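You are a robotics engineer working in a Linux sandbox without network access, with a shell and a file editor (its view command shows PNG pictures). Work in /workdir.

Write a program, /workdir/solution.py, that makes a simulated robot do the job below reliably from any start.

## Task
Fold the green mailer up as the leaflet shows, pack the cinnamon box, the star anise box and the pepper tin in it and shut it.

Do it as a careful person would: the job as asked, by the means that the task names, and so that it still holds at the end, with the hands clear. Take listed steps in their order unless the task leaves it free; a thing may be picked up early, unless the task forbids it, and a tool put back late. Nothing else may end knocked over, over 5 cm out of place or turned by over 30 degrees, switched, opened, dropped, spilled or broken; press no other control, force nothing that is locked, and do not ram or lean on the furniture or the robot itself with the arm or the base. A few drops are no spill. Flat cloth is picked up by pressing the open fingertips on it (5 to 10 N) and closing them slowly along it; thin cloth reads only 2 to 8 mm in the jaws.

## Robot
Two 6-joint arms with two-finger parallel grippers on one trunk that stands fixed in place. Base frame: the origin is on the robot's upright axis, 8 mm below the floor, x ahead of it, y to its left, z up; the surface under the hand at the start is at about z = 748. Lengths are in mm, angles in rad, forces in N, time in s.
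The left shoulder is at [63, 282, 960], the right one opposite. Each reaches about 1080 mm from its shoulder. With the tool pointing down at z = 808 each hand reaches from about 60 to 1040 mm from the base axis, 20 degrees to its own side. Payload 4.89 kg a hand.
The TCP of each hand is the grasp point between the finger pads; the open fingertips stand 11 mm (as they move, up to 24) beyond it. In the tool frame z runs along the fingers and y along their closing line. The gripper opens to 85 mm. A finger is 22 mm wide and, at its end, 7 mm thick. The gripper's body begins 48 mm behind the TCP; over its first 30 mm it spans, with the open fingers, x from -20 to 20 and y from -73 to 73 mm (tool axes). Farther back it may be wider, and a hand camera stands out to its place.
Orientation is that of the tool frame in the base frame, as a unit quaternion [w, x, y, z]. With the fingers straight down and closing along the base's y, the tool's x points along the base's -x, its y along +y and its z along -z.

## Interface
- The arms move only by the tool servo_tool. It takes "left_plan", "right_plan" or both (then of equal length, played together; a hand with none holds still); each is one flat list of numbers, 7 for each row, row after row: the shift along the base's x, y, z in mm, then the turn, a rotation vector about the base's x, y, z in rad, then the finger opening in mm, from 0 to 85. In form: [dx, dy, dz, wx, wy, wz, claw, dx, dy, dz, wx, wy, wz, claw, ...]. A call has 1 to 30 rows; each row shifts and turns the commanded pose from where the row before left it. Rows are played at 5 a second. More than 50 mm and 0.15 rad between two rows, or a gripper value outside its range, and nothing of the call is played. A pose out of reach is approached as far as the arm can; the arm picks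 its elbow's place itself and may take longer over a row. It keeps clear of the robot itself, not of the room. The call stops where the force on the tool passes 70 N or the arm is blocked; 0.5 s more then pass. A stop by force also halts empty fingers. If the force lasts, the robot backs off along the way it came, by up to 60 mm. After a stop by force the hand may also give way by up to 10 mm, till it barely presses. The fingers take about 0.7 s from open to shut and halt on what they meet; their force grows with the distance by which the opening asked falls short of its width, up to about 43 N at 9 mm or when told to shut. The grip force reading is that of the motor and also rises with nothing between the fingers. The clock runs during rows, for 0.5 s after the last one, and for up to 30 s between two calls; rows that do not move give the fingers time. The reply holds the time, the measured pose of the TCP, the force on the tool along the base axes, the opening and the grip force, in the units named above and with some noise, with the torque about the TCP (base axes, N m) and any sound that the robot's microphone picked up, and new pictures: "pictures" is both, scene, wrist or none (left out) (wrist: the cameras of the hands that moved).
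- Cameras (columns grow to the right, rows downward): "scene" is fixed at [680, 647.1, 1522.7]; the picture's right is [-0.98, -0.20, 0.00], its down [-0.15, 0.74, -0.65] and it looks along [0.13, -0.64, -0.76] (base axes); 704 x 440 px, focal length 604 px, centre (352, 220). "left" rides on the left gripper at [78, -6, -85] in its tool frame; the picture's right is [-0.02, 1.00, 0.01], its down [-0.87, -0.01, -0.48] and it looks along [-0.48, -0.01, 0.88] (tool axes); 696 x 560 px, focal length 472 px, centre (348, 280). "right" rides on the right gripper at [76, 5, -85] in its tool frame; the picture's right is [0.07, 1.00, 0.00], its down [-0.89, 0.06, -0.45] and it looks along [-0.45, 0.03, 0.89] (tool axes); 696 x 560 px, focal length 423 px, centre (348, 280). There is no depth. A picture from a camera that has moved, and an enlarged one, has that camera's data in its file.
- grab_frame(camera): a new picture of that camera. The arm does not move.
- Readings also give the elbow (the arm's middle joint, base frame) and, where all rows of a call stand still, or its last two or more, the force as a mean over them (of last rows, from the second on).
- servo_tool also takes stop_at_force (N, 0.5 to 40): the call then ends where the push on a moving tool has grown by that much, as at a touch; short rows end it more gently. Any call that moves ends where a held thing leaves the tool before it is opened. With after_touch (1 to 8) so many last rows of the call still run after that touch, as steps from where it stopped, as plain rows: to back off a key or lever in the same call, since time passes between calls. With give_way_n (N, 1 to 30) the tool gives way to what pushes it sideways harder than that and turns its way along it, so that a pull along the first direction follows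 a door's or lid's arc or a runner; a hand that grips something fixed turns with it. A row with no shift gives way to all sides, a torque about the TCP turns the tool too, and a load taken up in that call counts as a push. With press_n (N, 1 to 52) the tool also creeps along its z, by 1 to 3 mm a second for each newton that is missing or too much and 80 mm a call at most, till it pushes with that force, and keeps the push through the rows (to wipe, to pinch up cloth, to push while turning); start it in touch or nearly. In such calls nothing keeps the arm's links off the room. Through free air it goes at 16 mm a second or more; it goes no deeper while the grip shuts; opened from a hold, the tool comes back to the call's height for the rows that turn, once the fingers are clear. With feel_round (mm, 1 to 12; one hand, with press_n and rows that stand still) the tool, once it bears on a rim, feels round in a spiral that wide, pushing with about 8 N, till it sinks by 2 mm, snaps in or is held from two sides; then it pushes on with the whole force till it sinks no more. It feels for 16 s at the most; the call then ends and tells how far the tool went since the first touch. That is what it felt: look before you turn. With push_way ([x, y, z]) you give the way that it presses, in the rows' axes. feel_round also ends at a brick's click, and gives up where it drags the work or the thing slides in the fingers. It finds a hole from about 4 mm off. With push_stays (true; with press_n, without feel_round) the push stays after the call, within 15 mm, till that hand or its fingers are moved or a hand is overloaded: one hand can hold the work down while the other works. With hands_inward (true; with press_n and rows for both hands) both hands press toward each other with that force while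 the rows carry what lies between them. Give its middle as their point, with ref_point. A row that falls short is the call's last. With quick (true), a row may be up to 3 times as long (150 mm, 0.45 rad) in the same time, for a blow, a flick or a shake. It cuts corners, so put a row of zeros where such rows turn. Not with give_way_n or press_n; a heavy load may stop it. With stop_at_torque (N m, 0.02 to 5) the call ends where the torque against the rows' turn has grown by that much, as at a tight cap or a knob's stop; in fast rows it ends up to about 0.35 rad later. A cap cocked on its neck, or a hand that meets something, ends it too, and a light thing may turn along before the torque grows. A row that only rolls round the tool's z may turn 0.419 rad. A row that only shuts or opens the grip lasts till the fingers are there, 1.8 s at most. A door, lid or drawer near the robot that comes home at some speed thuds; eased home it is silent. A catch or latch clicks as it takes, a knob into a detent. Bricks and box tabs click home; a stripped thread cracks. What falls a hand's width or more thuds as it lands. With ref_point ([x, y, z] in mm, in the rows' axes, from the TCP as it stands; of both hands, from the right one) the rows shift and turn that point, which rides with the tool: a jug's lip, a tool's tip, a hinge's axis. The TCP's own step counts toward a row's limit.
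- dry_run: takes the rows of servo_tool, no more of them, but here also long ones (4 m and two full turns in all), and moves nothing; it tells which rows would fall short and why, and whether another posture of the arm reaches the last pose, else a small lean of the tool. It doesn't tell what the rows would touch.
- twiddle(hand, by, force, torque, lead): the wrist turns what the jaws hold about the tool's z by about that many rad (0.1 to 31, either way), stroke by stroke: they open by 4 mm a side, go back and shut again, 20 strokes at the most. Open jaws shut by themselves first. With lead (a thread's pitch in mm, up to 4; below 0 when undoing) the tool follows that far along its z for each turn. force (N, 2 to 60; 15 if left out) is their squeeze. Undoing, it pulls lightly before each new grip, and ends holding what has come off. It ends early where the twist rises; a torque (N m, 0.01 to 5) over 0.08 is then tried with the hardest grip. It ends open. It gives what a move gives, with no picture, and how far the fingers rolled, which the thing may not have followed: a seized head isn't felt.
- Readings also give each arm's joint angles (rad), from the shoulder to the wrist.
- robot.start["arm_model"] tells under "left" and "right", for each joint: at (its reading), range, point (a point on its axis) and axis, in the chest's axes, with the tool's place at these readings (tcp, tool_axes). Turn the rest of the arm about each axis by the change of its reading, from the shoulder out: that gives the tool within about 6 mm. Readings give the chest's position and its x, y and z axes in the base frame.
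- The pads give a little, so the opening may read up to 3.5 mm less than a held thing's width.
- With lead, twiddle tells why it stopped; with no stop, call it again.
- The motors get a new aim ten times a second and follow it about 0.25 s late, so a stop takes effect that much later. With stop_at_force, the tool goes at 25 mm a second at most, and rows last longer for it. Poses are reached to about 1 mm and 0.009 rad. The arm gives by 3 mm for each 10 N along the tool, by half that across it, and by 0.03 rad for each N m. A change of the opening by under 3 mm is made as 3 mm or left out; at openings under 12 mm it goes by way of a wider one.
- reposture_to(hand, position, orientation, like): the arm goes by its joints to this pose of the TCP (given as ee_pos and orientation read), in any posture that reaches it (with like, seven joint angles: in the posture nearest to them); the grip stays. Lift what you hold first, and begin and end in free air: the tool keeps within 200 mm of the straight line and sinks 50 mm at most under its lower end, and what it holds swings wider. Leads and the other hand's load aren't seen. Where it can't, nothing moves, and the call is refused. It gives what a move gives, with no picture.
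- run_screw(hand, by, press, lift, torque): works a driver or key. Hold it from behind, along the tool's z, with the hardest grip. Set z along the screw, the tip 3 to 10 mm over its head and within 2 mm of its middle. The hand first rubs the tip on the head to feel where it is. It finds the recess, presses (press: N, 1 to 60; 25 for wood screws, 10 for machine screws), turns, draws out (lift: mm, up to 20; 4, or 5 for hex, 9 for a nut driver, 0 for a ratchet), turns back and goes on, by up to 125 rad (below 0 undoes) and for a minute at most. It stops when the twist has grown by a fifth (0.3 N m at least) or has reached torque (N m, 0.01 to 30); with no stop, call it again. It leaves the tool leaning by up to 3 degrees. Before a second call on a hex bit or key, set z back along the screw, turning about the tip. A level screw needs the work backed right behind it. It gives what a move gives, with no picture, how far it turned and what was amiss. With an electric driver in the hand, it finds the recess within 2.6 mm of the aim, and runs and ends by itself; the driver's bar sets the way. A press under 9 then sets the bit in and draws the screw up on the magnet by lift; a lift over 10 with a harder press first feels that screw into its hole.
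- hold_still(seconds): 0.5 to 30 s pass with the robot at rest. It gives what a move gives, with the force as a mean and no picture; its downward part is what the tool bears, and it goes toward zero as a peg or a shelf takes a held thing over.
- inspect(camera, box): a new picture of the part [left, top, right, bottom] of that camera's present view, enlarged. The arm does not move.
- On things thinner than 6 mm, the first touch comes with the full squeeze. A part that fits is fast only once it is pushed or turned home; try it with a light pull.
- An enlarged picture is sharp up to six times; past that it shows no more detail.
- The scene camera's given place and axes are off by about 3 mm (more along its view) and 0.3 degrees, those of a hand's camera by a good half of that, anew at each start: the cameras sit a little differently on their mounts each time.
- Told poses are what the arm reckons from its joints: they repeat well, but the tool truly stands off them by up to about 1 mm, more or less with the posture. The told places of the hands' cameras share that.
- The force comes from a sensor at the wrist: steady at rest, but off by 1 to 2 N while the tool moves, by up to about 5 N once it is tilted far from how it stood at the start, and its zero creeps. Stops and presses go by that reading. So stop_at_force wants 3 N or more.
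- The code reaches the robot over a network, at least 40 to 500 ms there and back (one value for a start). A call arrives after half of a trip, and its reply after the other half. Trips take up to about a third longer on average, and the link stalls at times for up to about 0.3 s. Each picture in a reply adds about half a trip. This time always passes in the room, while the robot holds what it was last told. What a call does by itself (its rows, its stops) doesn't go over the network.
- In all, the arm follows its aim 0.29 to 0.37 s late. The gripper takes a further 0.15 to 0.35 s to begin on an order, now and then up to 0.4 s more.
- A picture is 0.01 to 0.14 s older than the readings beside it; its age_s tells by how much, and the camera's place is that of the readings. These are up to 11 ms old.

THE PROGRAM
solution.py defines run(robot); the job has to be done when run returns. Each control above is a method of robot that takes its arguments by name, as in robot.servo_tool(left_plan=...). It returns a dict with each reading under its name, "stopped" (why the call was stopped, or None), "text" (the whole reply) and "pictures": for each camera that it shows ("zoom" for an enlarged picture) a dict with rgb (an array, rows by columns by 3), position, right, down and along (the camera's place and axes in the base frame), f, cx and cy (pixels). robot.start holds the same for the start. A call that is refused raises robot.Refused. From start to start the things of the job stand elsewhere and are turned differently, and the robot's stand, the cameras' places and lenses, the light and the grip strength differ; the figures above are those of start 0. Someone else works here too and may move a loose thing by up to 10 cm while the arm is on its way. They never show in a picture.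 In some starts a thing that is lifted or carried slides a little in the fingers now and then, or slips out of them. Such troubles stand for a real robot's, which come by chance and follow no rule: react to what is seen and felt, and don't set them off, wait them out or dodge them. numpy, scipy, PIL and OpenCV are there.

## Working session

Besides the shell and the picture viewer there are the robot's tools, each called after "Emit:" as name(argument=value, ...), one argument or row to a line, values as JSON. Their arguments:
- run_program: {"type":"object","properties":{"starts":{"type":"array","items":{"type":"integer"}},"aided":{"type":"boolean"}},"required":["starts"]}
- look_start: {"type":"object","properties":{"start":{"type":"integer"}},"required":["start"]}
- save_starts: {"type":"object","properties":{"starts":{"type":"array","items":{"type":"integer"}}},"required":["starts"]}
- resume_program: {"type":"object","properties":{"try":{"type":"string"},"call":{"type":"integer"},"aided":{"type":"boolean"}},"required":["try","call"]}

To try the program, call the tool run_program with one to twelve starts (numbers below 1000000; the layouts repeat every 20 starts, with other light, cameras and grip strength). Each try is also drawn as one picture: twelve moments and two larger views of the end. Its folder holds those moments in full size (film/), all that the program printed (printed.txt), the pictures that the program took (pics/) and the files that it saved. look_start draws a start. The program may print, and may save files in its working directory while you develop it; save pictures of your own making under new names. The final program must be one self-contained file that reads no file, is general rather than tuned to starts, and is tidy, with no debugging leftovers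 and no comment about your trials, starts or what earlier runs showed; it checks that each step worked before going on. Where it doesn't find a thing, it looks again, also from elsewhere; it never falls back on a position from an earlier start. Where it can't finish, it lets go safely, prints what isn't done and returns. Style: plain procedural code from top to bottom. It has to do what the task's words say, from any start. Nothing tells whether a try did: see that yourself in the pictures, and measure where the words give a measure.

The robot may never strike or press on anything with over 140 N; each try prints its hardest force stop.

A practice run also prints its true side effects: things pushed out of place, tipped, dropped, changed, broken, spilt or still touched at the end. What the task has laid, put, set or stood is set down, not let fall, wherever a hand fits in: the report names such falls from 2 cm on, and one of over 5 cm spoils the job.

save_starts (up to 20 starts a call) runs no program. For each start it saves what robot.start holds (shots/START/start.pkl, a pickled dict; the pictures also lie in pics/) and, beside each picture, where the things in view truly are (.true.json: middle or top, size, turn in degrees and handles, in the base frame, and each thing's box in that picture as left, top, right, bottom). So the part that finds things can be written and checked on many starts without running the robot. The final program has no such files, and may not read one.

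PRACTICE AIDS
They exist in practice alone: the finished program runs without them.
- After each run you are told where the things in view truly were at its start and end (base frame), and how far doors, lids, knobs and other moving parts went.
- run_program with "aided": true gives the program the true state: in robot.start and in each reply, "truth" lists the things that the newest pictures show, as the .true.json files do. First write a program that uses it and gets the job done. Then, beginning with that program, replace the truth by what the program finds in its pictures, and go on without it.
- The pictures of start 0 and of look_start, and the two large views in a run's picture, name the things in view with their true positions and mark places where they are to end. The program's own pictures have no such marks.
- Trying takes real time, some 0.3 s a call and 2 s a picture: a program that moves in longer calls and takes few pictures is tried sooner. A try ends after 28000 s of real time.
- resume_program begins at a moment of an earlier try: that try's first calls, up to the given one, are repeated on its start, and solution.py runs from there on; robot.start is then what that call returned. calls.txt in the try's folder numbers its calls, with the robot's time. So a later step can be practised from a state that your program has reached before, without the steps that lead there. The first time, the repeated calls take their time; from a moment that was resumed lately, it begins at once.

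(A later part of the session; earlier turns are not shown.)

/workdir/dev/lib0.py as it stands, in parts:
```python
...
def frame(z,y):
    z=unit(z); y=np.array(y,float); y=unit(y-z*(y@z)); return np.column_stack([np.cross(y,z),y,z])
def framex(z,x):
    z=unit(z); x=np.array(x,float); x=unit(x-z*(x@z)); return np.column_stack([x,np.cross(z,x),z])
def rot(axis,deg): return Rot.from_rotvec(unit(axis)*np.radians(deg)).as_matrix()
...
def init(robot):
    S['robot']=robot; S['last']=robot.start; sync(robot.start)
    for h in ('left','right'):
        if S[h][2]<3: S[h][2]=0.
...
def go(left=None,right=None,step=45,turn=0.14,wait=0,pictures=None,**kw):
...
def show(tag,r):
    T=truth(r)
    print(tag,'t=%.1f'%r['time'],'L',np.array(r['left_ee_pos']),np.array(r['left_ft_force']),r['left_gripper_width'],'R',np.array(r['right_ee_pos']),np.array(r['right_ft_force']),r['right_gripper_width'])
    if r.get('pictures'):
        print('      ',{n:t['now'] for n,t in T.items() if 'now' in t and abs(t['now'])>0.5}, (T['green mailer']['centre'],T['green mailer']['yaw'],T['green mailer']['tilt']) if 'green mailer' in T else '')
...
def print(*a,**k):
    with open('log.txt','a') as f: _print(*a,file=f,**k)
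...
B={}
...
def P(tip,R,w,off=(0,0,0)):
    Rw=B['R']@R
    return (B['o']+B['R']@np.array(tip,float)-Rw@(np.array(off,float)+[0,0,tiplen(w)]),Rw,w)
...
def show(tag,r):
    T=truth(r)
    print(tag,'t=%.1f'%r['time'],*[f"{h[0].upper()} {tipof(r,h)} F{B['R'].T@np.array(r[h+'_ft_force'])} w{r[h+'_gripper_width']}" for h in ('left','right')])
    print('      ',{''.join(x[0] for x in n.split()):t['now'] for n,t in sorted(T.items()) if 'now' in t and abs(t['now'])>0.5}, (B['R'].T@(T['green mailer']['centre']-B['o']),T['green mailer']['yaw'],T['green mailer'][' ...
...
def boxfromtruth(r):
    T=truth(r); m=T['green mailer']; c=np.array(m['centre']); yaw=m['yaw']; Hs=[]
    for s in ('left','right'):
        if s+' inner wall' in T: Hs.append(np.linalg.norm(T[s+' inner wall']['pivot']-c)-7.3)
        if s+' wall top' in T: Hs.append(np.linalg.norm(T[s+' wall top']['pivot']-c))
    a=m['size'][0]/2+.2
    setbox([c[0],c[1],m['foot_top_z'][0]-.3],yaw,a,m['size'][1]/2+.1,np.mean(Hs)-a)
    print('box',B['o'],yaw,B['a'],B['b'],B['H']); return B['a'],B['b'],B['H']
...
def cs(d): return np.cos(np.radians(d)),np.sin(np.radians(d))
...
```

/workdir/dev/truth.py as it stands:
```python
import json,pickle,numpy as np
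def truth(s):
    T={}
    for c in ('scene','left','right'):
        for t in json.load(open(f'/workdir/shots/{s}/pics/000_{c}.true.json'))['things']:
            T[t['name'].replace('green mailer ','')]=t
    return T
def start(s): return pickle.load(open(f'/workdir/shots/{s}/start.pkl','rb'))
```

```bash
cd /workdir; python3 -c "
import sys; sys.path.insert(0,'dev')
from truth import *
for s in range(20):
    T=truth(s); m=T.get('green mailer')
    print(s, m and (m['centre'],m['yaw'],m['size'][:2]), [(n[:4],t['centre'][:2],t.get('yaw')) for n,t in T.items() if n in ('cinnamon box','star anise box','pepper tin')])
"
```

```text
0 ([637.0, 8.0, 749.0], -93.0, [188.0, 105.0]) [('cinn', [925.0, 139.0], 80.0), ('star', [873.0, -231.0], -9.0), ('pepp', [761.0, 200.0], -54.0)]
1 ([675.0, -47.0, 737.0], 58.0, [187.0, 111.0]) [('cinn', [544.0, 247.0], -175.0), ('star', [827.0, -248.0], -85.0), ('pepp', [691.0, 184.0], 67.0)]
2 ([685.0, 19.0, 738.0], -55.0, [180.0, 113.0]) [('cinn', [674.0, -313.0], 80.0), ('star', [550.0, 256.0], 27.0), ('pepp', [645.0, 316.0], -60.0)]
3 ([510.0, -5.0, 746.0], -113.0, [170.0, 104.0]) [('cinn', [361.0, 278.0], 50.0), ('star', [406.0, 156.0], 127.0), ('pepp', [594.0, -270.0], -101.0)]
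4 ([421.0, 63.0, 735.0], -81.0, [177.0, 102.0]) [('cinn', [483.0, 298.0], 33.0), ('star', [474.0, -241.0], -34.0), ('pepp', [335.0, 376.0], 0.0)]
5 ([354.0, 35.0, 743.0], -90.0, [181.0, 102.0]) [('cinn', [360.0, 323.0], -90.0), ('star', [353.0, -318.0], 71.0), ('pepp', [523.0, 255.0], -138.0)]
6 ([735.0, 25.0, 743.0], -75.0, [160.0, 114.0]) [('cinn', [863.0, 254.0], -160.0), ('star', [631.0, 321.0], 130.0), ('pepp', [763.0, -349.0], 84.0)]
7 ([437.0, 43.0, 745.0], -99.0, [161.0, 111.0]) [('cinn', [435.0, 343.0], 153.0), ('star', [346.0, 267.0], -74.0), ('pepp', [390.0, -273.0], -78.0)]
8 ([646.0, 115.0, 749.0], -82.0, [169.0, 112.0]) [('cinn', [637.0, -393.0], 141.0), ('star', [518.0, 273.0], 108.0), ('pepp', [653.0, 375.0], 6.0)]
9 ([584.0, 18.0, 732.0], -100.0, [178.0, 107.0]) [('cinn', [738.0, 213.0], 139.0), ('star', [603.0, 369.0], 61.0), ('pepp', [618.0, -360.0], 90.0)]
10 ([795.0, 31.0, 732.0], -70.0, [172.0, 99.0]) [('cinn', [718.0, 309.0], 61.0), ('star', [828.0, 237.0], 37.0), ('pepp', [752.0, -267.0], 130.0)]
11 ([440.0, -52.0, 732.0], -59.0, [182.0, 109.0]) [('cinn', [357.0, 254.0], -132.0), ('star', [428.0, 377.0], 49.0), ('pepp', [329.0, -224.0], -160.0)]
12 ([597.0, -12.0, 735.0], -131.0, [178.0, 107.0]) [('cinn', [779.0, 248.0], 108.0), ('star', [678.0, 238.0], 147.0), ('pepp', [512.0, -266.0], -155.0)]
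13 ([665.0, 73.0, 739.0], -104.0, [170.0, 100.0]) [('cinn', [724.0, -356.0], -151.0), ('star', [573.0, 270.0], 45.0), ('pepp', [758.0, 295.0], -114.0)]
14 ([662.0, 26.0, 732.0], -88.0, [191.0, 108.0]) [('cinn', [748.0, -293.0], 147.0), ('star', [857.0, 236.0], -5.0), ('pepp', [625.0, 286.0], 14.0)]
15 ([434.0, -64.0, 734.0], -93.0, [179.0, 103.0]) [('cinn', [566.0, 238.0], 101.0), ('star', [513.0, 370.0], -126.0), ('pepp', [419.0, -296.0], -52.0)]
16 ([417.0, -52.0, 741.0], -52.0, [171.0, 114.0]) [('cinn', [390.0, 239.0], -177.0), ('star', [317.0, -290.0], 76.0), ('pepp', [527.0, 253.0], 102.0)]
17 ([760.0, 12.0, 734.0], -160.0, [181.0, 111.0]) [('cinn', [926.0, 184.0], 139.0), ('star', [528.0, -204.0], 165.0), ('pepp', [840.0, 263.0], 31.0)]
18 ([381.0, -8.0, 735.0], -80.0, [169.0, 102.0]) [('cinn', [308.0, 247.0], -21.0), ('star', [500.0, 264.0], -19.0), ('pepp', [419.0, -268.0], -146.0)]
19 ([494.0, -29.0, 745.0], -101.0, [190.0, 111.0]) [('cinn', [372.0, -318.0], -6.0), ('star', [662.0, 318.0], 53.0), ('pepp', [712.0, 132.0], 137.0)]
```

```bash
cd /workdir; cat > dev/e5.py <<'EOF'
def run(robot):
    init(robot); h=['right']
    c=np.array(truth(robot.start)['green mailer']['centre']); D=frame(-Z,Y)
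    r=go(right=(c+[20,-60,300],rot(Y,25)@D),left=([500,330,1050],D),pictures='wrist')
    a,b,H=boxfromtruth(r)
    RL=rot(Y,-30)@framex(-Z,-X); oL=[11,0,0]
    RS=framex(-Z,X); oS=[-11,0,0]; y0=-b-22; L=b-5
    def pt(th,q): c,s=cs(th); return np.array([a-3.6+q*c+1.5*s,y0,1.5+q*s-1.5*c])
    r=go(left=P([-50,y0+8,60],RL,0,oL),right=P(pt(0,L+6)+[0,0,60],RS,0,oS))
    r=go(left=P([-50,y0+8,8],RL,0,oL),right=P(pt(0,L+6)+[0,0,8],RS,0,oS))
    r=go(left=P([-50,y0+8,-11],RL,0,oL),right=P(pt(0,L+4)+[0,0,-1],RS,0,oS),step=1.5,wait=2); show('hold',r)
    r=go(right=P(pt(0,L-4)+[0,0,-1],RS,0,oS),step=2,wait=2); show('in',r,h)
    r=go(right=[P(pt(t,L-4)+[0,0,-1],RS,0,oS) for t in (10,20)],step=4,wait=2); show('20',r,h)
    r=go(right=[P(pt(t,q),RS,0,oS) for t,q in ((30,L-4),(45,L-4),(60,L-5),(75,L-8),(90,L-10))],step=6,wait=2); show('90',r,h)
    def rel(): r=go(right=P(pt(40,L+20),RS,0,oS),step=15,wait=2); show('  rel',r,[]); return r
    r=rel()
    if truth(r)['right front ear']['now']<20: return
    r=go(right=[P(pt(t,q),RS,0,oS) for t,q in ((20,L+10),(20,L-10),(55,L-10),(90,L-10))],step=15)
    r=robot.hold_still(seconds=25); show('held90',r,h); rel()
    for th in (135,170,180):
        r=go(right=[P(pt(t,q),RS,0,oS) for t,q in ((20,L+10),(20,L-10),(55,L-10),(90,L-10),(112,L-10),(135,L-10),((135+th)/2,L-10),(th,L-10))],step=10,wait=2); show('push%d'%th,r,h)
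        r=go(right=[P(pt(t,L-10),RS,0,oS) for t in (135,110,85,60)],step=15); rel()
    r=robot.hold_still(seconds=25); show('later',r,[])
EOF
cat dev/lib0.py dev/e5.py > solution.py
```

```text
(no output)
```

Emit:
run_program(
  starts=[4,15,9],
  aided=true,
)

```text
start 4: the program ran to its end; ended at 103 s after 21 calls; force stops 0; side effects: spice mailer front is still touched; picture: runs/016_start4/film.png
truly, at the start (base frame, mm): green mailer middle [421.0, 63.0, 735.0], turned -81.0 degrees; cinnamon box middle [483.0, 298.0, 743.0], turned 33.0 degrees; green mailer inside top [425.0, 64.0, 737.0], turned -81.0 degrees; star anise box middle [474.0, -241.0, 742.0], turned -34.0 degrees; pepper tin middle [335.0, 376.0, 743.0], turned 0.0 degrees; green mailer right back ear middle [514.0, -31.0, 735.0], turned to 0.0 degrees (shut 90.0, open 0.0); green mailer right lid wing middle [590.0, -9.0, 735.0], turned to 0.0 degrees (shut 90.0, open 0.0); green mailer right wall top middle [444.0, -82.0, 735.0], turned to -0.0 degrees (shut 90.0, open 0.0); green mailer right inner wall middle [449.0, -111.0, 735.0], turned to -0.0 degrees (shut 90.0, open 0.0); green mailer right outer wall middle [439.0, -52.0, 735.0], turned to -0.0 degrees (shut 90.0, open 0.0); green mailer back wall middle [499.0, 75.0, 735.0], turned to -0.0 degrees (shut 90.0, open 0.0); green mailer lid middle [574.0, 87.0, 735.0], turned to -0.0 degrees (shut 90.0, open 0.0); green mailer right front ear middle [362.0, -56.0, 735.0], turned to -0.0 degrees (shut 90.0, open 0.0); green mailer tuck flap middle [647.0, 99.0, 735.0], turned to -0.0 degrees (shut 90.0, open 0.0); mailer leaflet middle [809.0, 82.0, 866.0], turned -84.0 degrees; green mailer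 front wall middle [344.0, 51.0, 735.0], turned to 0.0 degrees (shut 90.0, open 0.0)
truly, at the end (base frame, mm): green mailer middle [422.0, 63.0, 735.0], turned -81.0 degrees; cinnamon box middle [483.0, 298.0, 743.0], turned 33.0 degrees; green mailer inside top [425.0, 64.0, 737.0], turned -81.0 degrees; star anise box middle [474.0, -241.0, 742.0], turned -34.0 degrees; pepper tin middle [335.0, 376.0, 743.0], turned 0.0 degrees; green mailer front wall middle [344.0, 51.0, 735.0], turned to 0.0 degrees (shut 90.0, open 0.0); green mailer right front ear middle [358.0, -31.0, 757.0], turned to 95.0 degrees (shut 90.0, open 0.0); green mailer left outer wall middle [404.0, 178.0, 735.0], turned to 0.0 degrees (shut 90.0, open 0.0); green mailer right wall top middle [444.0, -82.0, 735.0], turned to -0.0 degrees (shut 90.0, open 0.0); green mailer right inner wall middle [448.0, -111.0, 735.0], turned to -0.0 degrees (shut 90.0, open 0.0); green mailer right outer wall middle [439.0, -52.0, 735.0], turned to 0.0 degrees (shut 90.0, open 0.0); green mailer left wall top middle [399.0, 208.0, 735.0], turned to -0.0 degrees (shut 90.0, open 0.0); green mailer left inner wall middle [395.0, 237.0, 735.0], turned to -0.0 degrees (shut 90.0, open 0.0); green mailer left back ear middle [481.0, 181.0, 735.0], turned to -0.0 degrees (shut 90.0, open 0.0); green mailer back wall middle [499.0, 75.0, 735.0], turned to -0.0 degrees (shut 90.0, open 0.0); green mailer right back ear middle [514.0, -32.0, 735.0], turned to -0.0 degrees (shut 90.0, open 0.0)
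truly, parts that move: green mailer right back ear turns from 90 (shut) to 0 (open) degrees: 0 at the start, 0 to 0 on the way, -0 at the end; green mailer right lid wing turns from 90 (shut) to 0 (open) degrees: 0 at the start, 0 to 0 on the way, 0 at the end; green mailer right wall top turns from 90 (shut) to 0 (open) degrees: -0 at the start, -0 to -0 on the way, -0 at the end; green mailer right inner wall turns from 90 (shut) to 0 (open) degrees: -0 at the start, -0 to -0 on the way, -0 at the end; green mailer right outer wall turns from 90 (shut) to 0 (open) degrees: -0 at the start, -0 to -0 on the way, 0 at the end; green mailer back wall turns from 90 (shut) to 0 (open) degrees: -0 at the start, -0 to -0 on the way, -0 at the end; green mailer lid turns from 90 (shut) to 0 (open) degrees: -0 at the start, -0 to -0 on the way, -0 at the end; green mailer right front ear turns from 90 (shut) to 0 (open) degrees: -0 at the start, -0 to 172 on the way, 95 at the end

start 15: the program ran to its end; ended at 103 s after 21 calls; force stops 0; side effects: spice mailer front is still touched; picture: runs/016_start15/film.png
truly, at the start (base frame, mm): green mailer middle [434.0, -64.0, 734.0], turned -93.0 degrees; cinnamon box middle [566.0, 238.0, 742.0], turned 101.0 degrees; green mailer inside top [438.0, -65.0, 736.0], turned -93.0 degrees; star anise box middle [513.0, 370.0, 741.0], turned -126.0 degrees; pepper tin middle [419.0, -296.0, 741.0], turned -52.0 degrees; green mailer right lid wing middle [583.0, -170.0, 734.0], turned to 0.0 degrees (shut 90.0, open 0.0); green mailer tuck flap middle [661.0, -77.0, 734.0], turned to -0.0 degrees (shut 90.0, open 0.0); green mailer right back ear middle [505.0, -177.0, 734.0], turned to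 0.0 degrees (shut 90.0, open 0.0); green mailer lid middle [588.0, -73.0, 734.0], turned to -0.0 degrees (shut 90.0, open 0.0); mailer leaflet middle [822.0, 5.0, 865.0], turned -92.0 degrees; green mailer back wall middle [512.0, -69.0, 734.0], turned to -0.0 degrees (shut 90.0, open 0.0); green mailer right inner wall middle [424.0, -240.0, 734.0], turned to -0.0 degrees (shut 90.0, open 0.0); green mailer right wall top middle [426.0, -211.0, 734.0], turned to -0.0 degrees (shut 90.0, open 0.0); green mailer right outer wall middle [427.0, -181.0, 734.0], turned to -0.0 degrees (shut 90.0, open 0.0); green mailer left lid wing middle [594.0, 24.0, 734.0], turned to 0.0 degrees (shut 90.0, open 0.0); green mailer left inner wall middle [443.0, 111.0, 734.0], turned to -0.0 degrees (shut 90.0, open 0.0)
truly, at the end (base frame, mm): green mailer middle [434.0, -65.0, 734.0], turned -94.0 degrees; cinnamon box middle [566.0, 238.0, 742.0], turned 101.0 degrees; star anise box middle [513.0, 370.0, 741.0], turned -126.0 degrees; pepper tin middle [419.0, -296.0, 741.0], turned -52.0 degrees; green mailer front wall middle [356.0, -60.0, 734.0], turned to 0.0 degrees (shut 90.0, open 0.0); green mailer right front ear middle [352.0, -144.0, 756.0], turned to 94.8 degrees (shut 90.0, open 0.0); green mailer left outer wall middle [442.0, 51.0, 734.0], turned to 0.0 degrees (shut 90.0, open 0.0); green mailer right wall top middle [425.0, -211.0, 734.0], turned to -0.0 degrees (shut 90.0, open 0.0); green mailer right inner wall middle [423.0, -240.0, 734.0], turned to -0.0 degrees (shut 90.0, open 0.0); green mailer right outer wall middle [427.0, -181.0, 734.0], turned to 0.0 degrees (shut 90.0, open 0.0); green mailer left wall top middle [444.0, 81.0, 734.0], turned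 to -0.0 degrees (shut 90.0, open 0.0); green mailer left inner wall middle [445.0, 111.0, 734.0], turned to -0.0 degrees (shut 90.0, open 0.0); green mailer left back ear middle [518.0, 38.0, 734.0], turned to -0.0 degrees (shut 90.0, open 0.0); green mailer back wall middle [513.0, -70.0, 734.0], turned to -0.0 degrees (shut 90.0, open 0.0); green mailer right back ear middle [504.0, -178.0, 734.0], turned to -0.0 degrees (shut 90.0, open 0.0); green mailer left lid wing middle [595.0, 22.0, 734.0], turned to -0.0 degrees (shut 90.0, open 0.0)
truly, parts that move: green mailer right lid wing turns from 90 (shut) to 0 (open) degrees: 0 at the start, 0 to 0 on the way, 0 at the end; green mailer tuck flap turns from 90 (shut) to 0 (open) degrees: -0 at the start, -0 to -0 on the way, -0 at the end; green mailer right back ear turns from 90 (shut) to 0 (open) degrees: 0 at the start, 0 to 0 on the way, -0 at the end; green mailer lid turns from 90 (shut) to 0 (open) degrees: -0 at the start, -0 to -0 on the way, -0 at the end; green mailer back wall turns from 90 (shut) to 0 (open) degrees: -0 at the start, -0 to -0 on the way, -0 at the end; green mailer right inner wall turns from 90 (shut) to 0 (open) degrees: -0 at the start, -0 to -0 on the way, -0 at the end; green mailer right wall top turns from 90 (shut) to 0 (open) degrees: -0 at the start, -0 to -0 on the way, -0 at the end; green mailer right outer wall turns from 90 (shut) to 0 (open) degrees: -0 at the start, -0 to -0 on the way, 0 at the end

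start 9: the program ran to its end; ended at 103 s after 21 calls; force stops 0; side effects: spice mailer front is still touched; picture: runs/016_start9/film.png
truly, at the start (base frame, mm): green mailer middle [584.0, 18.0, 732.0], turned -100.0 degrees; cinnamon box middle [738.0, 213.0, 739.0], turned 139.0 degrees; green mailer inside top [589.0, 18.0, 733.0], turned -100.0 degrees; star anise box middle [603.0, 369.0, 739.0], turned 61.0 degrees; pepper tin middle [618.0, -360.0, 739.0], turned 90.0 degrees; green mailer left inner wall middle [618.0, 202.0, 732.0], turned to -0.0 degrees (shut 90.0, open 0.0); green mailer left wall top middle [612.0, 170.0, 732.0], turned to -0.0 degrees (shut 90.0, open 0.0); green mailer left outer wall middle [606.0, 136.0, 732.0], turned to -0.0 degrees (shut 90.0, open 0.0); green mailer left front ear middle [523.0, 141.0, 732.0], turned to -0.0 degrees (shut 90.0, open 0.0); green mailer left back ear middle [685.0, 111.0, 732.0], turned to 0.0 degrees (shut 90.0, open 0.0); green mailer right inner wall middle [551.0, -165.0, 732.0], turned to -0.0 degrees (shut 90.0, open 0.0); green mailer right wall top middle [557.0, -133.0, 732.0], turned to -0.0 degrees (shut 90.0, open 0.0); green mailer right outer wall middle [563.0, -100.0, 732.0], turned to -0.0 degrees (shut 90.0, open 0.0); green mailer right front ear middle [484.0, -74.0, 732.0], turned to -0.0 degrees (shut 90.0, open 0.0); green mailer right back ear middle [646.0, -104.0, 732.0], turned to 0.0 degrees (shut 90.0, open 0.0); green mailer front wall middle [502.0, 33.0, 732.0], turned to 0.0 degrees (shut 90.0, open 0.0)
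truly, at the end (base frame, mm): green mailer middle [586.0, 18.0, 732.0], turned -101.0 degrees; cinnamon box middle [738.0, 213.0, 739.0], turned 139.0 degrees; star anise box middle [603.0, 369.0, 739.0], turned 61.0 degrees; pepper tin middle [618.0, -360.0, 739.0], turned 90.0 degrees; green mailer front wall middle [503.0, 34.0, 732.0], turned to 0.0 degrees (shut 90.0, open 0.0); green mailer left front ear middle [525.0, 141.0, 732.0], turned to 0.0 degrees (shut 90.0, open 0.0); green mailer right front ear middle [489.0, -48.0, 755.0], turned to 95.8 degrees (shut 90.0, open 0.0); green mailer right wall top middle [556.0, -133.0, 732.0], turned to -0.0 degrees (shut 90.0, open 0.0); green mailer left outer wall middle [608.0, 136.0, 732.0], turned to 0.0 degrees (shut 90.0, open 0.0); green mailer right outer wall middle [563.0, -99.0, 732.0], turned to -0.0 degrees (shut 90.0, open 0.0); green mailer right inner wall middle [550.0, -165.0, 732.0], turned to -0.0 degrees (shut 90.0, open 0.0); green mailer left wall top middle [615.0, 169.0, 732.0], turned to -0.0 degrees (shut 90.0, open 0.0); green mailer left inner wall middle [621.0, 202.0, 732.0], turned to -0.0 degrees (shut 90.0, open 0.0); green mailer back wall middle [668.0, 2.0, 732.0], turned to -0.0 degrees (shut 90.0, open 0.0); green mailer left back ear middle [687.0, 110.0, 732.0], turned to 0.0 degrees (shut 90.0, open 0.0); green mailer left lid wing middle [769.0, 85.0, 732.0], turned to 0.0 degrees (shut 90.0, open 0.0)
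truly, parts that move: green mailer left inner wall turns from 90 (shut) to 0 (open) degrees: -0 at the start, -0 to -0 on the way, -0 at the end; green mailer left wall top turns from 90 (shut) to 0 (open) degrees: -0 at the start, -0 to -0 on the way, -0 at the end; green mailer left outer wall turns from 90 (shut) to 0 (open) degrees: -0 at the start, -0 to -0 on the way, 0 at the end; green mailer left front ear turns from 90 (shut) to 0 (open) degrees: -0 at the start, -0 to -0 on the way, 0 at the end; green mailer left back ear turns from 90 (shut) to 0 (open) degrees: 0 at the start, 0 to 0 on the way, 0 at the end; green mailer right inner wall turns from 90 (shut) to 0 (open) degrees: -0 at the start, -0 to -0 on the way, -0 at the end; green mailer right wall top turns from 90 (shut) to 0 (open) degrees: -0 at the start, -0 to -0 on the way, -0 at the end; green mailer right outer wall turns from 90 (shut) to 0 (open) degrees: -0 at the start, -0 to -0 on the way, -0 at the end
```

```bash
cd /workdir; for d in $(ls -d runs/*|tail -3); do echo $d; cat $d/log.txt; done
```

```text
runs/016_start15
box [434.  -64.  732.7] -93.0 89.7 51.6 53.36839162601693
hold t=11 L[-40.6 -65.7 7.4] F[-2.2 -7.2 40.0] R[146.7 -74.0 -0.4] F[-0.2 -0.3 2.3]  box 0.0 0.0 -93
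in t=13 R[144.1 -74.2 -0.4] F[13.5 1.0 4.6]  box 0.0 0.0 -93
20 t=15 R[141.6 -74.6 13.8] F[13.9 1.1 2.8] rfe=17 box 0.0 0.0 -93
90 t=18 R[97.5 -74.7 38.2] F[0.8 -0.3 -0.3] rfe=90 box 0.0 0.0 -93
  rel t=20 rfe=45 box 0.0 0.0 -93
held90 t=48 R[97.8 -74.8 38.5] F[0.3 0.4 -0.4] rfe=90 box 1.0 0.1 -93
  rel t=50 rfe=52 box 1.0 0.1 -93
push135 t=54 R[72.1 -74.1 29.0] F[0.6 -0.1 -0.6] rfe=134 box 1.0 0.1 -94
  rel t=58 rfe=71 box 1.0 0.1 -94
push170 t=63 R[61.5 -74.4 9.5] F[-0.9 1.2 0.6] rfe=169 box 1.0 0.1 -94
  rel t=68 rfe=89 box 1.0 0.1 -94
push180 t=73 R[61.4 -74.3 7.3] F[6.0 -2.8 12.1] rfe=172 box 1.0 0.1 -94
  rel t=77 rfe=95 box 1.0 0.1 -94
later t=102 rfe=95 box 1.0 0.1 -94
runs/016_start4
box [421.   63.  733.7] -81.0 88.7 51.1 53.90527004543476
hold t=10 L[-40.9 -65.5 7.6] F[-0.7 -5.6 43.2] R[145.8 -73.2 -0.4] F[-0.2 -0.5 0.4]  box 0.0 0.0 -81
in t=12 R[143.8 -73.0 -0.2] F[18.1 -0.8 3.0]  box 0.0 0.0 -81
20 t=14 R[140.9 -73.1 14.5] F[18.7 -0.7 3.6] rfe=19 box 0.0 0.0 -81
90 t=18 R[97.0 -73.2 37.8] F[1.2 -0.7 -0.6] rfe=91 box 0.0 0.0 -81
  rel t=20 rfe=46 box 0.0 0.0 -81
held90 t=48 R[97.3 -73.3 38.0] F[1.3 -0.5 -0.5] rfe=91 box 0.0 0.0 -81
  rel t=50 rfe=52 box 0.0 0.0 -81
push135 t=54 R[71.3 -73.3 28.8] F[0.5 -0.7 0.6] rfe=134 box 0.0 0.0 -81
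  rel t=58 rfe=71 box 0.0 0.0 -81
push170 t=64 R[60.3 -73.4 9.7] F[0.1 0.3 0.4] rfe=168 box 0.0 0.0 -81
  rel t=68 rfe=88 box 0.0 0.0 -81
push180 t=73 R[60.4 -73.4 7.0] F[6.2 -0.8 10.6] rfe=172 box 0.0 0.0 -81
  rel t=77 rfe=95 box 0.0 0.0 -81
later t=103 rfe=95 box 0.2 1.0 -81
runs/016_start9
box [584.   18.  729.7] -100.0 89.2 53.6 60.05318574618438
hold t=10 L[-40.6 -67.3 8.1] F[0.3 -9.3 37.0] R[148.5 -76.7 0.4] F[2.2 -1.1 5.1]  box -0.2 1.0 -100
in t=12 R[145.1 -77.1 0.8] F[15.5 1.0 6.5]  box -0.2 1.0 -100
20 t=14 R[142.4 -77.2 14.2] F[14.7 -0.4 1.7] rfe=16 box -1.2 0.8 -101
90 t=18 R[96.7 -76.0 40.1] F[0.5 -0.3 0.5] rfe=90 box -1.2 0.8 -101
  rel t=20 rfe=46 box -1.2 0.8 -101
held90 t=48 R[96.9 -76.8 39.9] F[0.8 0.6 -0.5] rfe=90 box -1.2 0.8 -101
  rel t=50 rfe=52 box -0.2 1.0 -101
push135 t=55 R[68.9 -76.7 29.5] F[1.2 0.4 0.2] rfe=136 box -0.2 1.0 -101
  rel t=59 rfe=72 box -0.2 1.0 -101
push170 t=64 R[56.8 -76.3 9.2] F[-0.5 0.2 1.1] rfe=172 box -0.2 1.0 -101
  rel t=68 rfe=90 box -0.2 1.0 -101
push180 t=73 R[57.1 -75.7 8.3] F[6.4 -0.8 16.3] rfe=172 box -0.2 1.0 -101
  rel t=78 rfe=96 box -0.2 1.0 -101
later t=103 rfe=96 box -0.3 2.0 -101
```

```bash
cd /workdir
cat > dev/e6.py <<'EOF'
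def run(robot):
    init(robot); h=['right']
    c=np.array(truth(robot.start)['green mailer']['centre']); D=frame(-Z,Y)
    r=go(right=(c+[20,-60,300],rot(Y,25)@D),left=([500,330,1050],D),pictures='wrist')
    a,b,H=boxfromtruth(r)
    RL=rot(Y,-35)@framex(-Z,-X); oL=[11,0,0]; x0=25
    RS=framex(-Z,-Y); oS=[-11,0,0]
    def pt(th,q,x=x0): c,s=cs(th); return np.array([x,-b-q*c-1.5*s,1.5+q*s-1.5*c])
    hl=np.array([x0-10,0,0])
    r=go(left=P(hl+[0,0,60],RL,0,oL),right=P([70,-b-25,60],RS,0))
    r=go(left=P(hl+[0,0,8],RL,0,oL),right=P([70,-b-25,8],RS,0))
    r=go(left=P(hl+[0,0,-13],RL,0,oL),right=P([70,-b-25,-1],RS,0),step=1.5,wait=2); show('hold',r)
    for dx in (2,4,8,12):
        r=go(right=P([70+dx,-b-25,-1],RS,0),step=1); show('drag',r,h)
    for k in range(2): r=robot.hold_still(seconds=3); show('wait',r,h)
    r=go(right=[P([82,-b-25,15],RS,0),P(pt(0,H+5)+[0,0,15],RS,0,oS),P(pt(0,H+5)+[0,0,4],RS,0,oS)],step=20)
    r=go(right=P(pt(0,H+4)+[0,0,-1.5],RS,0,oS),step=1.5,wait=2); show('down',r,h)
    r=go(right=P(pt(0,H-7)+[0,0,-1.5],RS,0,oS),step=2,wait=2); show('in',r)
    r=go(right=[P(pt(t,H-7)+[0,0,-1.5],RS,0,oS) for t in (8,16,24,32)],step=9); show('32',r)
    r=go(right=[P(pt(t,H-7),RS,0,oS) for t in (40,48,56)],step=9); show('56',r)
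    r=go(right=P(pt(40,H+20),RS,0,oS),step=15,wait=2); show('  rel',r,[])
EOF
cat dev/lib0.py dev/e6.py > solution.py
```

```text
(no output)
```

Emit:
run_program(
  starts=[4,14],
  aided=true,
)

```text
start 4: the program ran to its end; ended at 35 s after 16 calls; force stops 0; side effects: spice mailer is still touched; picture: runs/017_start4/film.png
truly, at the start (base frame, mm): green mailer middle [421.0, 63.0, 735.0], turned -81.0 degrees; cinnamon box middle [483.0, 298.0, 743.0], turned 33.0 degrees; green mailer inside top [425.0, 64.0, 737.0], turned -81.0 degrees; star anise box middle [474.0, -241.0, 742.0], turned -34.0 degrees; pepper tin middle [335.0, 376.0, 743.0], turned 0.0 degrees; green mailer right back ear middle [514.0, -31.0, 735.0], turned to 0.0 degrees (shut 90.0, open 0.0); green mailer right lid wing middle [590.0, -9.0, 735.0], turned to 0.0 degrees (shut 90.0, open 0.0); green mailer right wall top middle [444.0, -82.0, 735.0], turned to -0.0 degrees (shut 90.0, open 0.0); green mailer right inner wall middle [449.0, -111.0, 735.0], turned to -0.0 degrees (shut 90.0, open 0.0); green mailer right outer wall middle [439.0, -52.0, 735.0], turned to -0.0 degrees (shut 90.0, open 0.0); green mailer back wall middle [499.0, 75.0, 735.0], turned to -0.0 degrees (shut 90.0, open 0.0); green mailer lid middle [574.0, 87.0, 735.0], turned to -0.0 degrees (shut 90.0, open 0.0); green mailer right front ear middle [362.0, -56.0, 735.0], turned to -0.0 degrees (shut 90.0, open 0.0); green mailer tuck flap middle [647.0, 99.0, 735.0], turned to -0.0 degrees (shut 90.0, open 0.0); mailer leaflet middle [809.0, 82.0, 866.0], turned -84.0 degrees; green mailer front wall middle [344.0, 51.0, 735.0], turned to 0.0 degrees (shut 90.0,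 open 0.0)
truly, at the end (base frame, mm): green mailer middle [424.0, 64.0, 735.0], turned -81.0 degrees; cinnamon box middle [483.0, 298.0, 743.0], turned 33.0 degrees; green mailer inside top [428.0, 64.0, 737.0], turned -81.0 degrees; star anise box middle [474.0, -241.0, 742.0], turned -34.0 degrees; pepper tin middle [335.0, 376.0, 743.0], turned 0.0 degrees; green mailer front wall middle [347.0, 51.0, 735.0], turned to 0.1 degrees (shut 90.0, open 0.0); green mailer back wall middle [501.0, 76.0, 735.0], turned to 0.0 degrees (shut 90.0, open 0.0); green mailer right outer wall middle [443.0, -51.0, 735.0], turned to 0.1 degrees (shut 90.0, open 0.0); green mailer right front ear middle [366.0, -55.0, 735.0], turned to 0.0 degrees (shut 90.0, open 0.0); green mailer left outer wall middle [405.0, 178.0, 735.0], turned to 0.1 degrees (shut 90.0, open 0.0); green mailer right back ear middle [518.0, -30.0, 735.0], turned to 0.1 degrees (shut 90.0, open 0.0); green mailer right wall top middle [448.0, -81.0, 735.0], turned to 0.0 degrees (shut 90.0, open 0.0); green mailer left front ear middle [330.0, 157.0, 735.0], turned to 0.0 degrees (shut 90.0, open 0.0); green mailer left back ear middle [482.0, 182.0, 735.0], turned to 0.0 degrees (shut 90.0, open 0.0); green mailer left wall top middle [400.0, 208.0, 735.0], turned to -0.0 degrees (shut 90.0, open 0.0); green mailer lid middle [577.0, 89.0, 735.0], turned to -0.0 degrees (shut 90.0, open 0.0)
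truly, parts that move: green mailer right back ear turns from 90 (shut) to 0 (open) degrees: 0 at the start, 0 to 0.1 on the way, 0.1 at the end; green mailer right lid wing turns from 90 (shut) to 0 (open) degrees: 0 at the start, 0 to 0 on the way, 0 at the end; green mailer right wall top turns from 90 (shut) to 0 (open) degrees: -0 at the start, -0 to -0 on the way, 0 at the end; green mailer right inner wall turns from 90 (shut) to 0 (open) degrees: -0 at the start, -0 to -0 on the way, -0 at the end; green mailer right outer wall turns from 90 (shut) to 0 (open) degrees: -0 at the start, -0 to 0.1 on the way, 0.1 at the end; green mailer back wall turns from 90 (shut) to 0 (open) degrees: -0 at the start, -0 to -0 on the way, 0 at the end; green mailer lid turns from 90 (shut) to 0 (open) degrees: -0 at the start, -0 to -0 on the way, -0 at the end; green mailer right front ear turns from 90 (shut) to 0 (open) degrees: -0 at the start, -0 to -0 on the way, 0 at the end

start 14: the program ran to its end; ended at 34 s after 16 calls; force stops 0; side effects: spice mailer is still touched; picture: runs/017_start14/film.png
truly, at the start (base frame, mm): green mailer middle [662.0, 26.0, 732.0], turned -88.0 degrees; cinnamon box middle [748.0, -293.0, 740.0], turned 147.0 degrees; green mailer inside top [667.0, 26.0, 733.0], turned -88.0 degrees; star anise box middle [857.0, 236.0, 739.0], turned -5.0 degrees; pepper tin middle [625.0, 286.0, 739.0], turned 14.0 degrees; green mailer left inner wall middle [656.0, 220.0, 732.0], turned to -0.0 degrees (shut 90.0, open 0.0); green mailer left front ear middle [575.0, 139.0, 732.0], turned to -0.0 degrees (shut 90.0, open 0.0); green mailer left wall top middle [657.0, 187.0, 732.0], turned to -0.0 degrees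 (shut 90.0, open 0.0); green mailer left outer wall middle [658.0, 153.0, 732.0], turned to -0.0 degrees (shut 90.0, open 0.0); green mailer left back ear middle [742.0, 144.0, 732.0], turned to 0.0 degrees (shut 90.0, open 0.0); green mailer front wall middle [578.0, 24.0, 732.0], turned to 0.0 degrees (shut 90.0, open 0.0); green mailer right inner wall middle [668.0, -168.0, 732.0], turned to -0.0 degrees (shut 90.0, open 0.0); green mailer right front ear middle [582.0, -92.0, 732.0], turned to -0.0 degrees (shut 90.0, open 0.0); green mailer right wall top middle [667.0, -134.0, 732.0], turned to -0.0 degrees (shut 90.0, open 0.0); green mailer right outer wall middle [666.0, -100.0, 732.0], turned to -0.0 degrees (shut 90.0, open 0.0); green mailer back wall middle [747.0, 29.0, 732.0], turned to -0.0 degrees (shut 90.0, open 0.0)
truly, at the end (base frame, mm): green mailer middle [666.0, 26.0, 732.0], turned -88.0 degrees; cinnamon box middle [748.0, -293.0, 740.0], turned 147.0 degrees; green mailer inside top [670.0, 26.0, 733.0], turned -88.0 degrees; star anise box middle [857.0, 236.0, 739.0], turned -5.0 degrees; pepper tin middle [625.0, 286.0, 739.0], turned 14.0 degrees; green mailer front wall middle [581.0, 23.0, 732.0], turned to 0.3 degrees (shut 90.0, open 0.0); green mailer back wall middle [751.0, 29.0, 732.0], turned to 0.0 degrees (shut 90.0, open 0.0); green mailer right outer wall middle [670.0, -100.0, 732.0], turned to 0.0 degrees (shut 90.0, open 0.0); green mailer right front ear middle [586.0, -92.0, 732.0], turned to 0.0 degrees (shut 90.0, open 0.0); green mailer left outer wall middle [661.0, 153.0, 732.0], turned to 0.1 degrees (shut 90.0, open 0.0); green mailer right back ear middle [753.0, -87.0, 732.0], turned to 0.0 degrees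 (shut 90.0, open 0.0); green mailer left front ear middle [578.0, 139.0, 732.0], turned to 0.0 degrees (shut 90.0, open 0.0); green mailer left back ear middle [745.0, 145.0, 732.0], turned to 0.0 degrees (shut 90.0, open 0.0); green mailer right wall top middle [671.0, -134.0, 732.0], turned to -0.0 degrees (shut 90.0, open 0.0); green mailer left wall top middle [660.0, 187.0, 732.0], turned to -0.0 degrees (shut 90.0, open 0.0); green mailer lid middle [834.0, 32.0, 732.0], turned to -0.0 degrees (shut 90.0, open 0.0)
truly, parts that move: green mailer left inner wall turns from 90 (shut) to 0 (open) degrees: -0 at the start, -0 to -0 on the way, -0 at the end; green mailer left front ear turns from 90 (shut) to 0 (open) degrees: -0 at the start, -0 to -0 on the way, 0 at the end; green mailer left wall top turns from 90 (shut) to 0 (open) degrees: -0 at the start, -0 to -0 on the way, -0 at the end; green mailer left outer wall turns from 90 (shut) to 0 (open) degrees: -0 at the start, -0 to 0.1 on the way, 0.1 at the end; green mailer left back ear turns from 90 (shut) to 0 (open) degrees: 0 at the start, 0 to 0 on the way, 0 at the end; green mailer front wall turns from 90 (shut) to 0 (open) degrees: 0 at the start, 0 to 0.3 on the way, 0.3 at the end; green mailer right inner wall turns from 90 (shut) to 0 (open) degrees: -0 at the start, -0 to -0 on the way, -0 at the end; green mailer right front ear turns from 90 (shut) to 0 (open) degrees: -0 at the start, -0 to -0 on the way, 0 at the end
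```

```bash
cd /workdir; for d in $(ls -d runs/*|tail -2); do echo $d; cat $d/log.txt; done
```

```text
runs/017_start14
box [662.   26.  729.7] -88.0 95.7 54.1 61.22789973276157
hold t=10 L[23.4 -0.1 8.5] F[-1.7 -7.5 30.6] R[70.4 -79.6 2.9] F[0.8 -0.1 5.1]  box 0.0 0.0 -88
drag t=11 R[71.2 -79.6 3.0] F[-2.4 -0.2 5.4]  box 0.0 0.0 -88
drag t=12 R[73.3 -79.7 2.9] F[-2.9 -0.3 5.1]  box 0.0 0.0 -88
drag t=14 R[77.2 -80.2 3.1] F[-2.3 -1.1 5.0]  box 0.0 0.0 -88
drag t=15 R[81.2 -80.3 3.0] F[-3.0 0.5 5.1]  box 0.0 0.0 -88
wait t=19 R[81.4 -80.3 2.9] F[-2.9 0.7 5.1]  box 0.0 0.0 -88
wait t=22 R[81.4 -80.3 2.9] F[-2.4 0.6 5.1]  box 0.0 0.0 -88
down t=27 R[25.2 -131.0 0.1] F[0.6 -2.1 3.9]  box 0.0 1.0 -88
in t=29 L[22.9 1.7 8.5] F[-2.5 -3.5 28.8] R[25.2 -123.6 -0.0] F[0.6 -11.5 6.0]  box 0.1 3.0 -88
32 t=31 L[22.9 2.2 8.5] F[-2.5 -2.7 29.0] R[25.8 -113.1 27.3] F[0.3 -0.2 -0.7]  box 0.1 4.0 -88
56 t=32 L[22.9 2.2 8.5] F[-2.6 -3.2 29.3] R[25.3 -97.8 46.2] F[0.4 -0.7 -0.3]  box 0.1 4.0 -88
  rel t=34  box 0.1 4.0 -88
runs/017_start4
box [421.   63.  733.7] -81.0 88.7 51.1 53.90527004543476
hold t=10 L[24.1 0.4 8.5] F[-1.1 -5.8 41.6] R[69.4 -77.5 2.3] F[-1.6 -1.1 4.1]  box 0.0 0.0 -81
drag t=12 R[70.4 -77.0 2.5] F[-2.4 -1.3 4.1]  box 0.0 0.0 -81
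drag t=13 R[71.9 -76.7 2.3] F[-4.2 -0.9 5.9]  box 0.0 0.0 -81
drag t=14 R[76.9 -76.6 2.3] F[-3.1 0.1 4.1]  box 0.0 0.0 -81
drag t=16 R[81.0 -76.9 2.3] F[-4.4 -0.2 6.2]  box 0.0 0.0 -81
wait t=20 R[81.1 -76.8 2.2] F[-2.9 -0.5 5.0]  box 0.0 0.0 -81
wait t=24 R[81.1 -76.8 2.2] F[-3.0 -0.2 4.8]  box 0.0 0.0 -81
down t=28 R[24.7 -120.9 -0.5] F[0.7 -0.3 0.0]  box 0.0 0.0 -81
in t=30 L[23.8 1.4 8.6] F[-2.8 -2.2 40.4] R[25.5 -114.5 -0.4] F[0.3 -12.6 3.4]  box 0.3 2.0 -81
32 t=32 L[23.2 2.4 8.6] F[-4.0 -1.6 41.8] R[25.2 -103.4 25.1] F[0.1 -0.0 -0.6]  box -0.5 3.1 -81
56 t=33 L[23.2 2.4 8.6] F[-4.7 -1.4 41.0] R[24.8 -90.1 40.6] F[-0.3 -0.5 -0.8]  box -0.5 3.1 -81
  rel t=35  box -0.5 3.1 -81
```

```bash
cd /workdir; cat > dev/e6.py <<'EOF'
def run(robot):
    init(robot); h=['right']
    c=np.array(truth(robot.start)['green mailer']['centre']); D=frame(-Z,Y)
    r=go(right=(c+[20,-60,300],rot(Y,25)@D),left=([500,330,1050],D),pictures='wrist')
    a,b,H=boxfromtruth(r)
    RL=rot(Y,-35)@framex(-Z,-X); oL=[11,0,0]; x0=25
    RS=framex(-Z,-Y); oS=[-11,0,0]
    def pt(th,q,x=x0): c,s=cs(th); return np.array([x,-b-q*c-1.5*s,1.5+q*s-1.5*c])
    hl=np.array([x0-10,0,0])
    r=go(left=P(hl+[0,0,60],RL,0,oL),right=P(pt(0,H+5)+[0,0,60],RS,0,oS))
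    r=go(left=P(hl+[0,0,8],RL,0,oL),right=P(pt(0,H+5)+[0,0,8],RS,0,oS))
    r=go(left=P(hl+[0,-4,-15],RL,0,oL),right=P(pt(0,H+5)+[0,0,-3],RS,0,oS),step=1.5,wait=2); show('hold',r)
    d=4
    for k in range(6):
        r=go(right=P(pt(0,H-d)+[0,0,-3],RS,0,oS),left=P(hl+[0,-d,-15],RL,0,oL),step=2,wait=2); show('in %.1f'%d,r)
        N=-(B['R'].T@r['right_ft_force'])[1]
        if N>21: break
        d+=(24-N)/4
    for t in (4,8,12,16,20,25,30,40,50):
        r=go(right=P(pt(t,H-d)+[0,0,-1.5],RS,0,oS),step=3); show('%d'%t,r,h)
    r=go(right=P(pt(40,H+20),RS,0,oS),step=15,wait=2); show('  rel',r,[])
EOF
cat dev/lib0.py dev/e6.py > solution.py
```

```text
(no output)
```

Emit:
run_program(
  starts=[4,14],
  aided=true,
)

```text
start 4: the program ran to its end; ended at 28 s after 16 calls; force stops 0; side effects: spice mailer is still touched; picture: runs/018_start4/film.png
truly, at the start (base frame, mm): green mailer middle [421.0, 63.0, 735.0], turned -81.0 degrees; cinnamon box middle [483.0, 298.0, 743.0], turned 33.0 degrees; green mailer inside top [425.0, 64.0, 737.0], turned -81.0 degrees; star anise box middle [474.0, -241.0, 742.0], turned -34.0 degrees; pepper tin middle [335.0, 376.0, 743.0], turned 0.0 degrees; green mailer right back ear middle [514.0, -31.0, 735.0], turned to 0.0 degrees (shut 90.0, open 0.0); green mailer right lid wing middle [590.0, -9.0, 735.0], turned to 0.0 degrees (shut 90.0, open 0.0); green mailer right wall top middle [444.0, -82.0, 735.0], turned to -0.0 degrees (shut 90.0, open 0.0); green mailer right inner wall middle [449.0, -111.0, 735.0], turned to -0.0 degrees (shut 90.0, open 0.0); green mailer right outer wall middle [439.0, -52.0, 735.0], turned to -0.0 degrees (shut 90.0, open 0.0); green mailer back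 wall middle [499.0, 75.0, 735.0], turned to -0.0 degrees (shut 90.0, open 0.0); green mailer lid middle [574.0, 87.0, 735.0], turned to -0.0 degrees (shut 90.0, open 0.0); green mailer right front ear middle [362.0, -56.0, 735.0], turned to -0.0 degrees (shut 90.0, open 0.0); green mailer tuck flap middle [647.0, 99.0, 735.0], turned to -0.0 degrees (shut 90.0, open 0.0); mailer leaflet middle [809.0, 82.0, 866.0], turned -84.0 degrees; green mailer front wall middle [344.0, 51.0, 735.0], turned to 0.0 degrees (shut 90.0, open 0.0)
truly, at the end (base frame, mm): green mailer middle [422.0, 63.0, 735.0], turned -81.0 degrees; cinnamon box middle [483.0, 298.0, 743.0], turned 33.0 degrees; green mailer inside top [425.0, 64.0, 737.0], turned -81.0 degrees; star anise box middle [474.0, -241.0, 742.0], turned -34.0 degrees; pepper tin middle [335.0, 376.0, 743.0], turned 0.0 degrees; green mailer front wall middle [346.0, 51.0, 744.0], turned to 18.8 degrees (shut 90.0, open 0.0); green mailer back wall middle [499.0, 75.0, 735.0], turned to 0.0 degrees (shut 90.0, open 0.0); green mailer right outer wall middle [440.0, -52.0, 735.0], turned to 0.0 degrees (shut 90.0, open 0.0); green mailer right front ear middle [364.0, -55.0, 743.0], turned to 0.0 degrees (shut 90.0, open 0.0); green mailer left outer wall middle [403.0, 178.0, 735.0], turned to 0.0 degrees (shut 90.0, open 0.0); green mailer right back ear middle [515.0, -31.0, 735.0], turned to 0.0 degrees (shut 90.0, open 0.0); green mailer left front ear middle [330.0, 157.0, 743.0], turned to 0.0 degrees (shut 90.0, open 0.0); green mailer right wall top middle [445.0, -82.0, 735.0], turned to -0.0 degrees (shut 90.0, open 0.0); green mailer left back ear middle [481.0, 181.0, 735.0], turned to 0.0 degrees (shut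 90.0, open 0.0); green mailer left wall top middle [398.0, 208.0, 735.0], turned to -0.0 degrees (shut 90.0, open 0.0); green mailer lid middle [575.0, 87.0, 735.0], turned to -0.0 degrees (shut 90.0, open 0.0)
truly, parts that move: green mailer right back ear turns from 90 (shut) to 0 (open) degrees: 0 at the start, 0 to 0 on the way, 0 at the end; green mailer right lid wing turns from 90 (shut) to 0 (open) degrees: 0 at the start, 0 to 0 on the way, 0 at the end; green mailer right wall top turns from 90 (shut) to 0 (open) degrees: -0 at the start, -0 to -0 on the way, -0 at the end; green mailer right inner wall turns from 90 (shut) to 0 (open) degrees: -0 at the start, -0 to -0 on the way, -0 at the end; green mailer right outer wall turns from 90 (shut) to 0 (open) degrees: -0 at the start, -0 to -0 on the way, 0 at the end; green mailer back wall turns from 90 (shut) to 0 (open) degrees: -0 at the start, -0 to -0 on the way, 0 at the end; green mailer lid turns from 90 (shut) to 0 (open) degrees: -0 at the start, -0 to -0 on the way, -0 at the end; green mailer right front ear turns from 90 (shut) to 0 (open) degrees: -0 at the start, -0 to -0 on the way, 0 at the end

start 14: the program ran to its end; ended at 26 s after 16 calls; force stops 0; side effects: spice mailer is still touched; picture: runs/018_start14/film.png
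truly, at the start (base frame, mm): green mailer middle [662.0, 26.0, 732.0], turned -88.0 degrees; cinnamon box middle [748.0, -293.0, 740.0], turned 147.0 degrees; green mailer inside top [667.0, 26.0, 733.0], turned -88.0 degrees; star anise box middle [857.0, 236.0, 739.0], turned -5.0 degrees; pepper tin middle [625.0, 286.0, 739.0], turned 14.0 degrees; green mailer left inner wall middle [656.0, 220.0, 732.0], turned to -0.0 degrees (shut 90.0, open 0.0); green mailer left front ear middle [575.0, 139.0, 732.0], turned to -0.0 degrees (shut 90.0, open 0.0); green mailer left wall top middle [657.0, 187.0, 732.0], turned to -0.0 degrees (shut 90.0, open 0.0); green mailer left outer wall middle [658.0, 153.0, 732.0], turned to -0.0 degrees (shut 90.0, open 0.0); green mailer left back ear middle [742.0, 144.0, 732.0], turned to 0.0 degrees (shut 90.0, open 0.0); green mailer front wall middle [578.0, 24.0, 732.0], turned to 0.0 degrees (shut 90.0, open 0.0); green mailer right inner wall middle [668.0, -168.0, 732.0], turned to -0.0 degrees (shut 90.0, open 0.0); green mailer right front ear middle [582.0, -92.0, 732.0], turned to -0.0 degrees (shut 90.0, open 0.0); green mailer right wall top middle [667.0, -134.0, 732.0], turned to -0.0 degrees (shut 90.0, open 0.0); green mailer right outer wall middle [666.0, -100.0, 732.0], turned to -0.0 degrees (shut 90.0, open 0.0); green mailer back wall middle [747.0, 29.0, 732.0], turned to -0.0 degrees (shut 90.0, open 0.0)
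truly, at the end (base frame, mm): green mailer middle [663.0, 26.0, 732.0], turned -88.0 degrees; cinnamon box middle [748.0, -293.0, 740.0], turned 147.0 degrees; green mailer inside top [668.0, 27.0, 733.0], turned -88.0 degrees; star anise box middle [857.0, 236.0, 739.0], turned -5.0 degrees; pepper tin middle [625.0, 286.0, 739.0], turned 14.0 degrees; green mailer front wall middle [579.0, 23.0, 732.0], turned to 0.1 degrees (shut 90.0, open 0.0); green mailer back wall middle [749.0, 30.0, 732.0], turned to -0.0 degrees (shut 90.0, open 0.0); green mailer right outer wall middle [668.0, -100.0, 732.0], turned to 0.0 degrees (shut 90.0, open 0.0); green mailer right front ear middle [584.0, -92.0, 732.0], turned to 0.0 degrees (shut 90.0, open 0.0); green mailer left outer wall middle [659.0, 153.0, 732.0], turned to 0.1 degrees (shut 90.0, open 0.0); green mailer right back ear middle [751.0, -86.0, 732.0], turned to 0.0 degrees (shut 90.0, open 0.0); green mailer left front ear middle [576.0, 139.0, 732.0], turned to 0.0 degrees (shut 90.0, open 0.0); green mailer right wall top middle [669.0, -134.0, 732.0], turned to -0.0 degrees (shut 90.0, open 0.0); green mailer left back ear middle [743.0, 145.0, 732.0], turned to 0.0 degrees (shut 90.0, open 0.0); green mailer left wall top middle [658.0, 187.0, 732.0], turned to 0.0 degrees (shut 90.0, open 0.0); green mailer lid middle [832.0, 33.0, 732.0], turned to 0.0 degrees (shut 90.0, open 0.0)
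truly, parts that move: green mailer left inner wall turns from 90 (shut) to 0 (open) degrees: -0 at the start, -0 to -0 on the way, -0 at the end; green mailer left front ear turns from 90 (shut) to 0 (open) degrees: -0 at the start, -0 to -0 on the way, 0 at the end; green mailer left wall top turns from 90 (shut) to 0 (open) degrees: -0 at the start, -0 to -0 on the way, 0 at the end; green mailer left outer wall turns from 90 (shut) to 0 (open) degrees: -0 at the start, -0 to 0.1 on the way, 0.1 at the end; green mailer left back ear turns from 90 (shut) to 0 (open) degrees: 0 at the start, 0 to 0 on the way, 0 at the end; green mailer front wall turns from 90 (shut) to 0 (open) degrees: 0 at the start, 0 to 14.1 on the way, 0.1 at the end; green mailer right inner wall turns from 90 (shut) to 0 (open) degrees: -0 at the start, -0 to -0 on the way, -0 at the end; green mailer right front ear turns from 90 (shut) to 0 (open) degrees: -0 at the start, -0 to -0 on the way, 0 at the end
```

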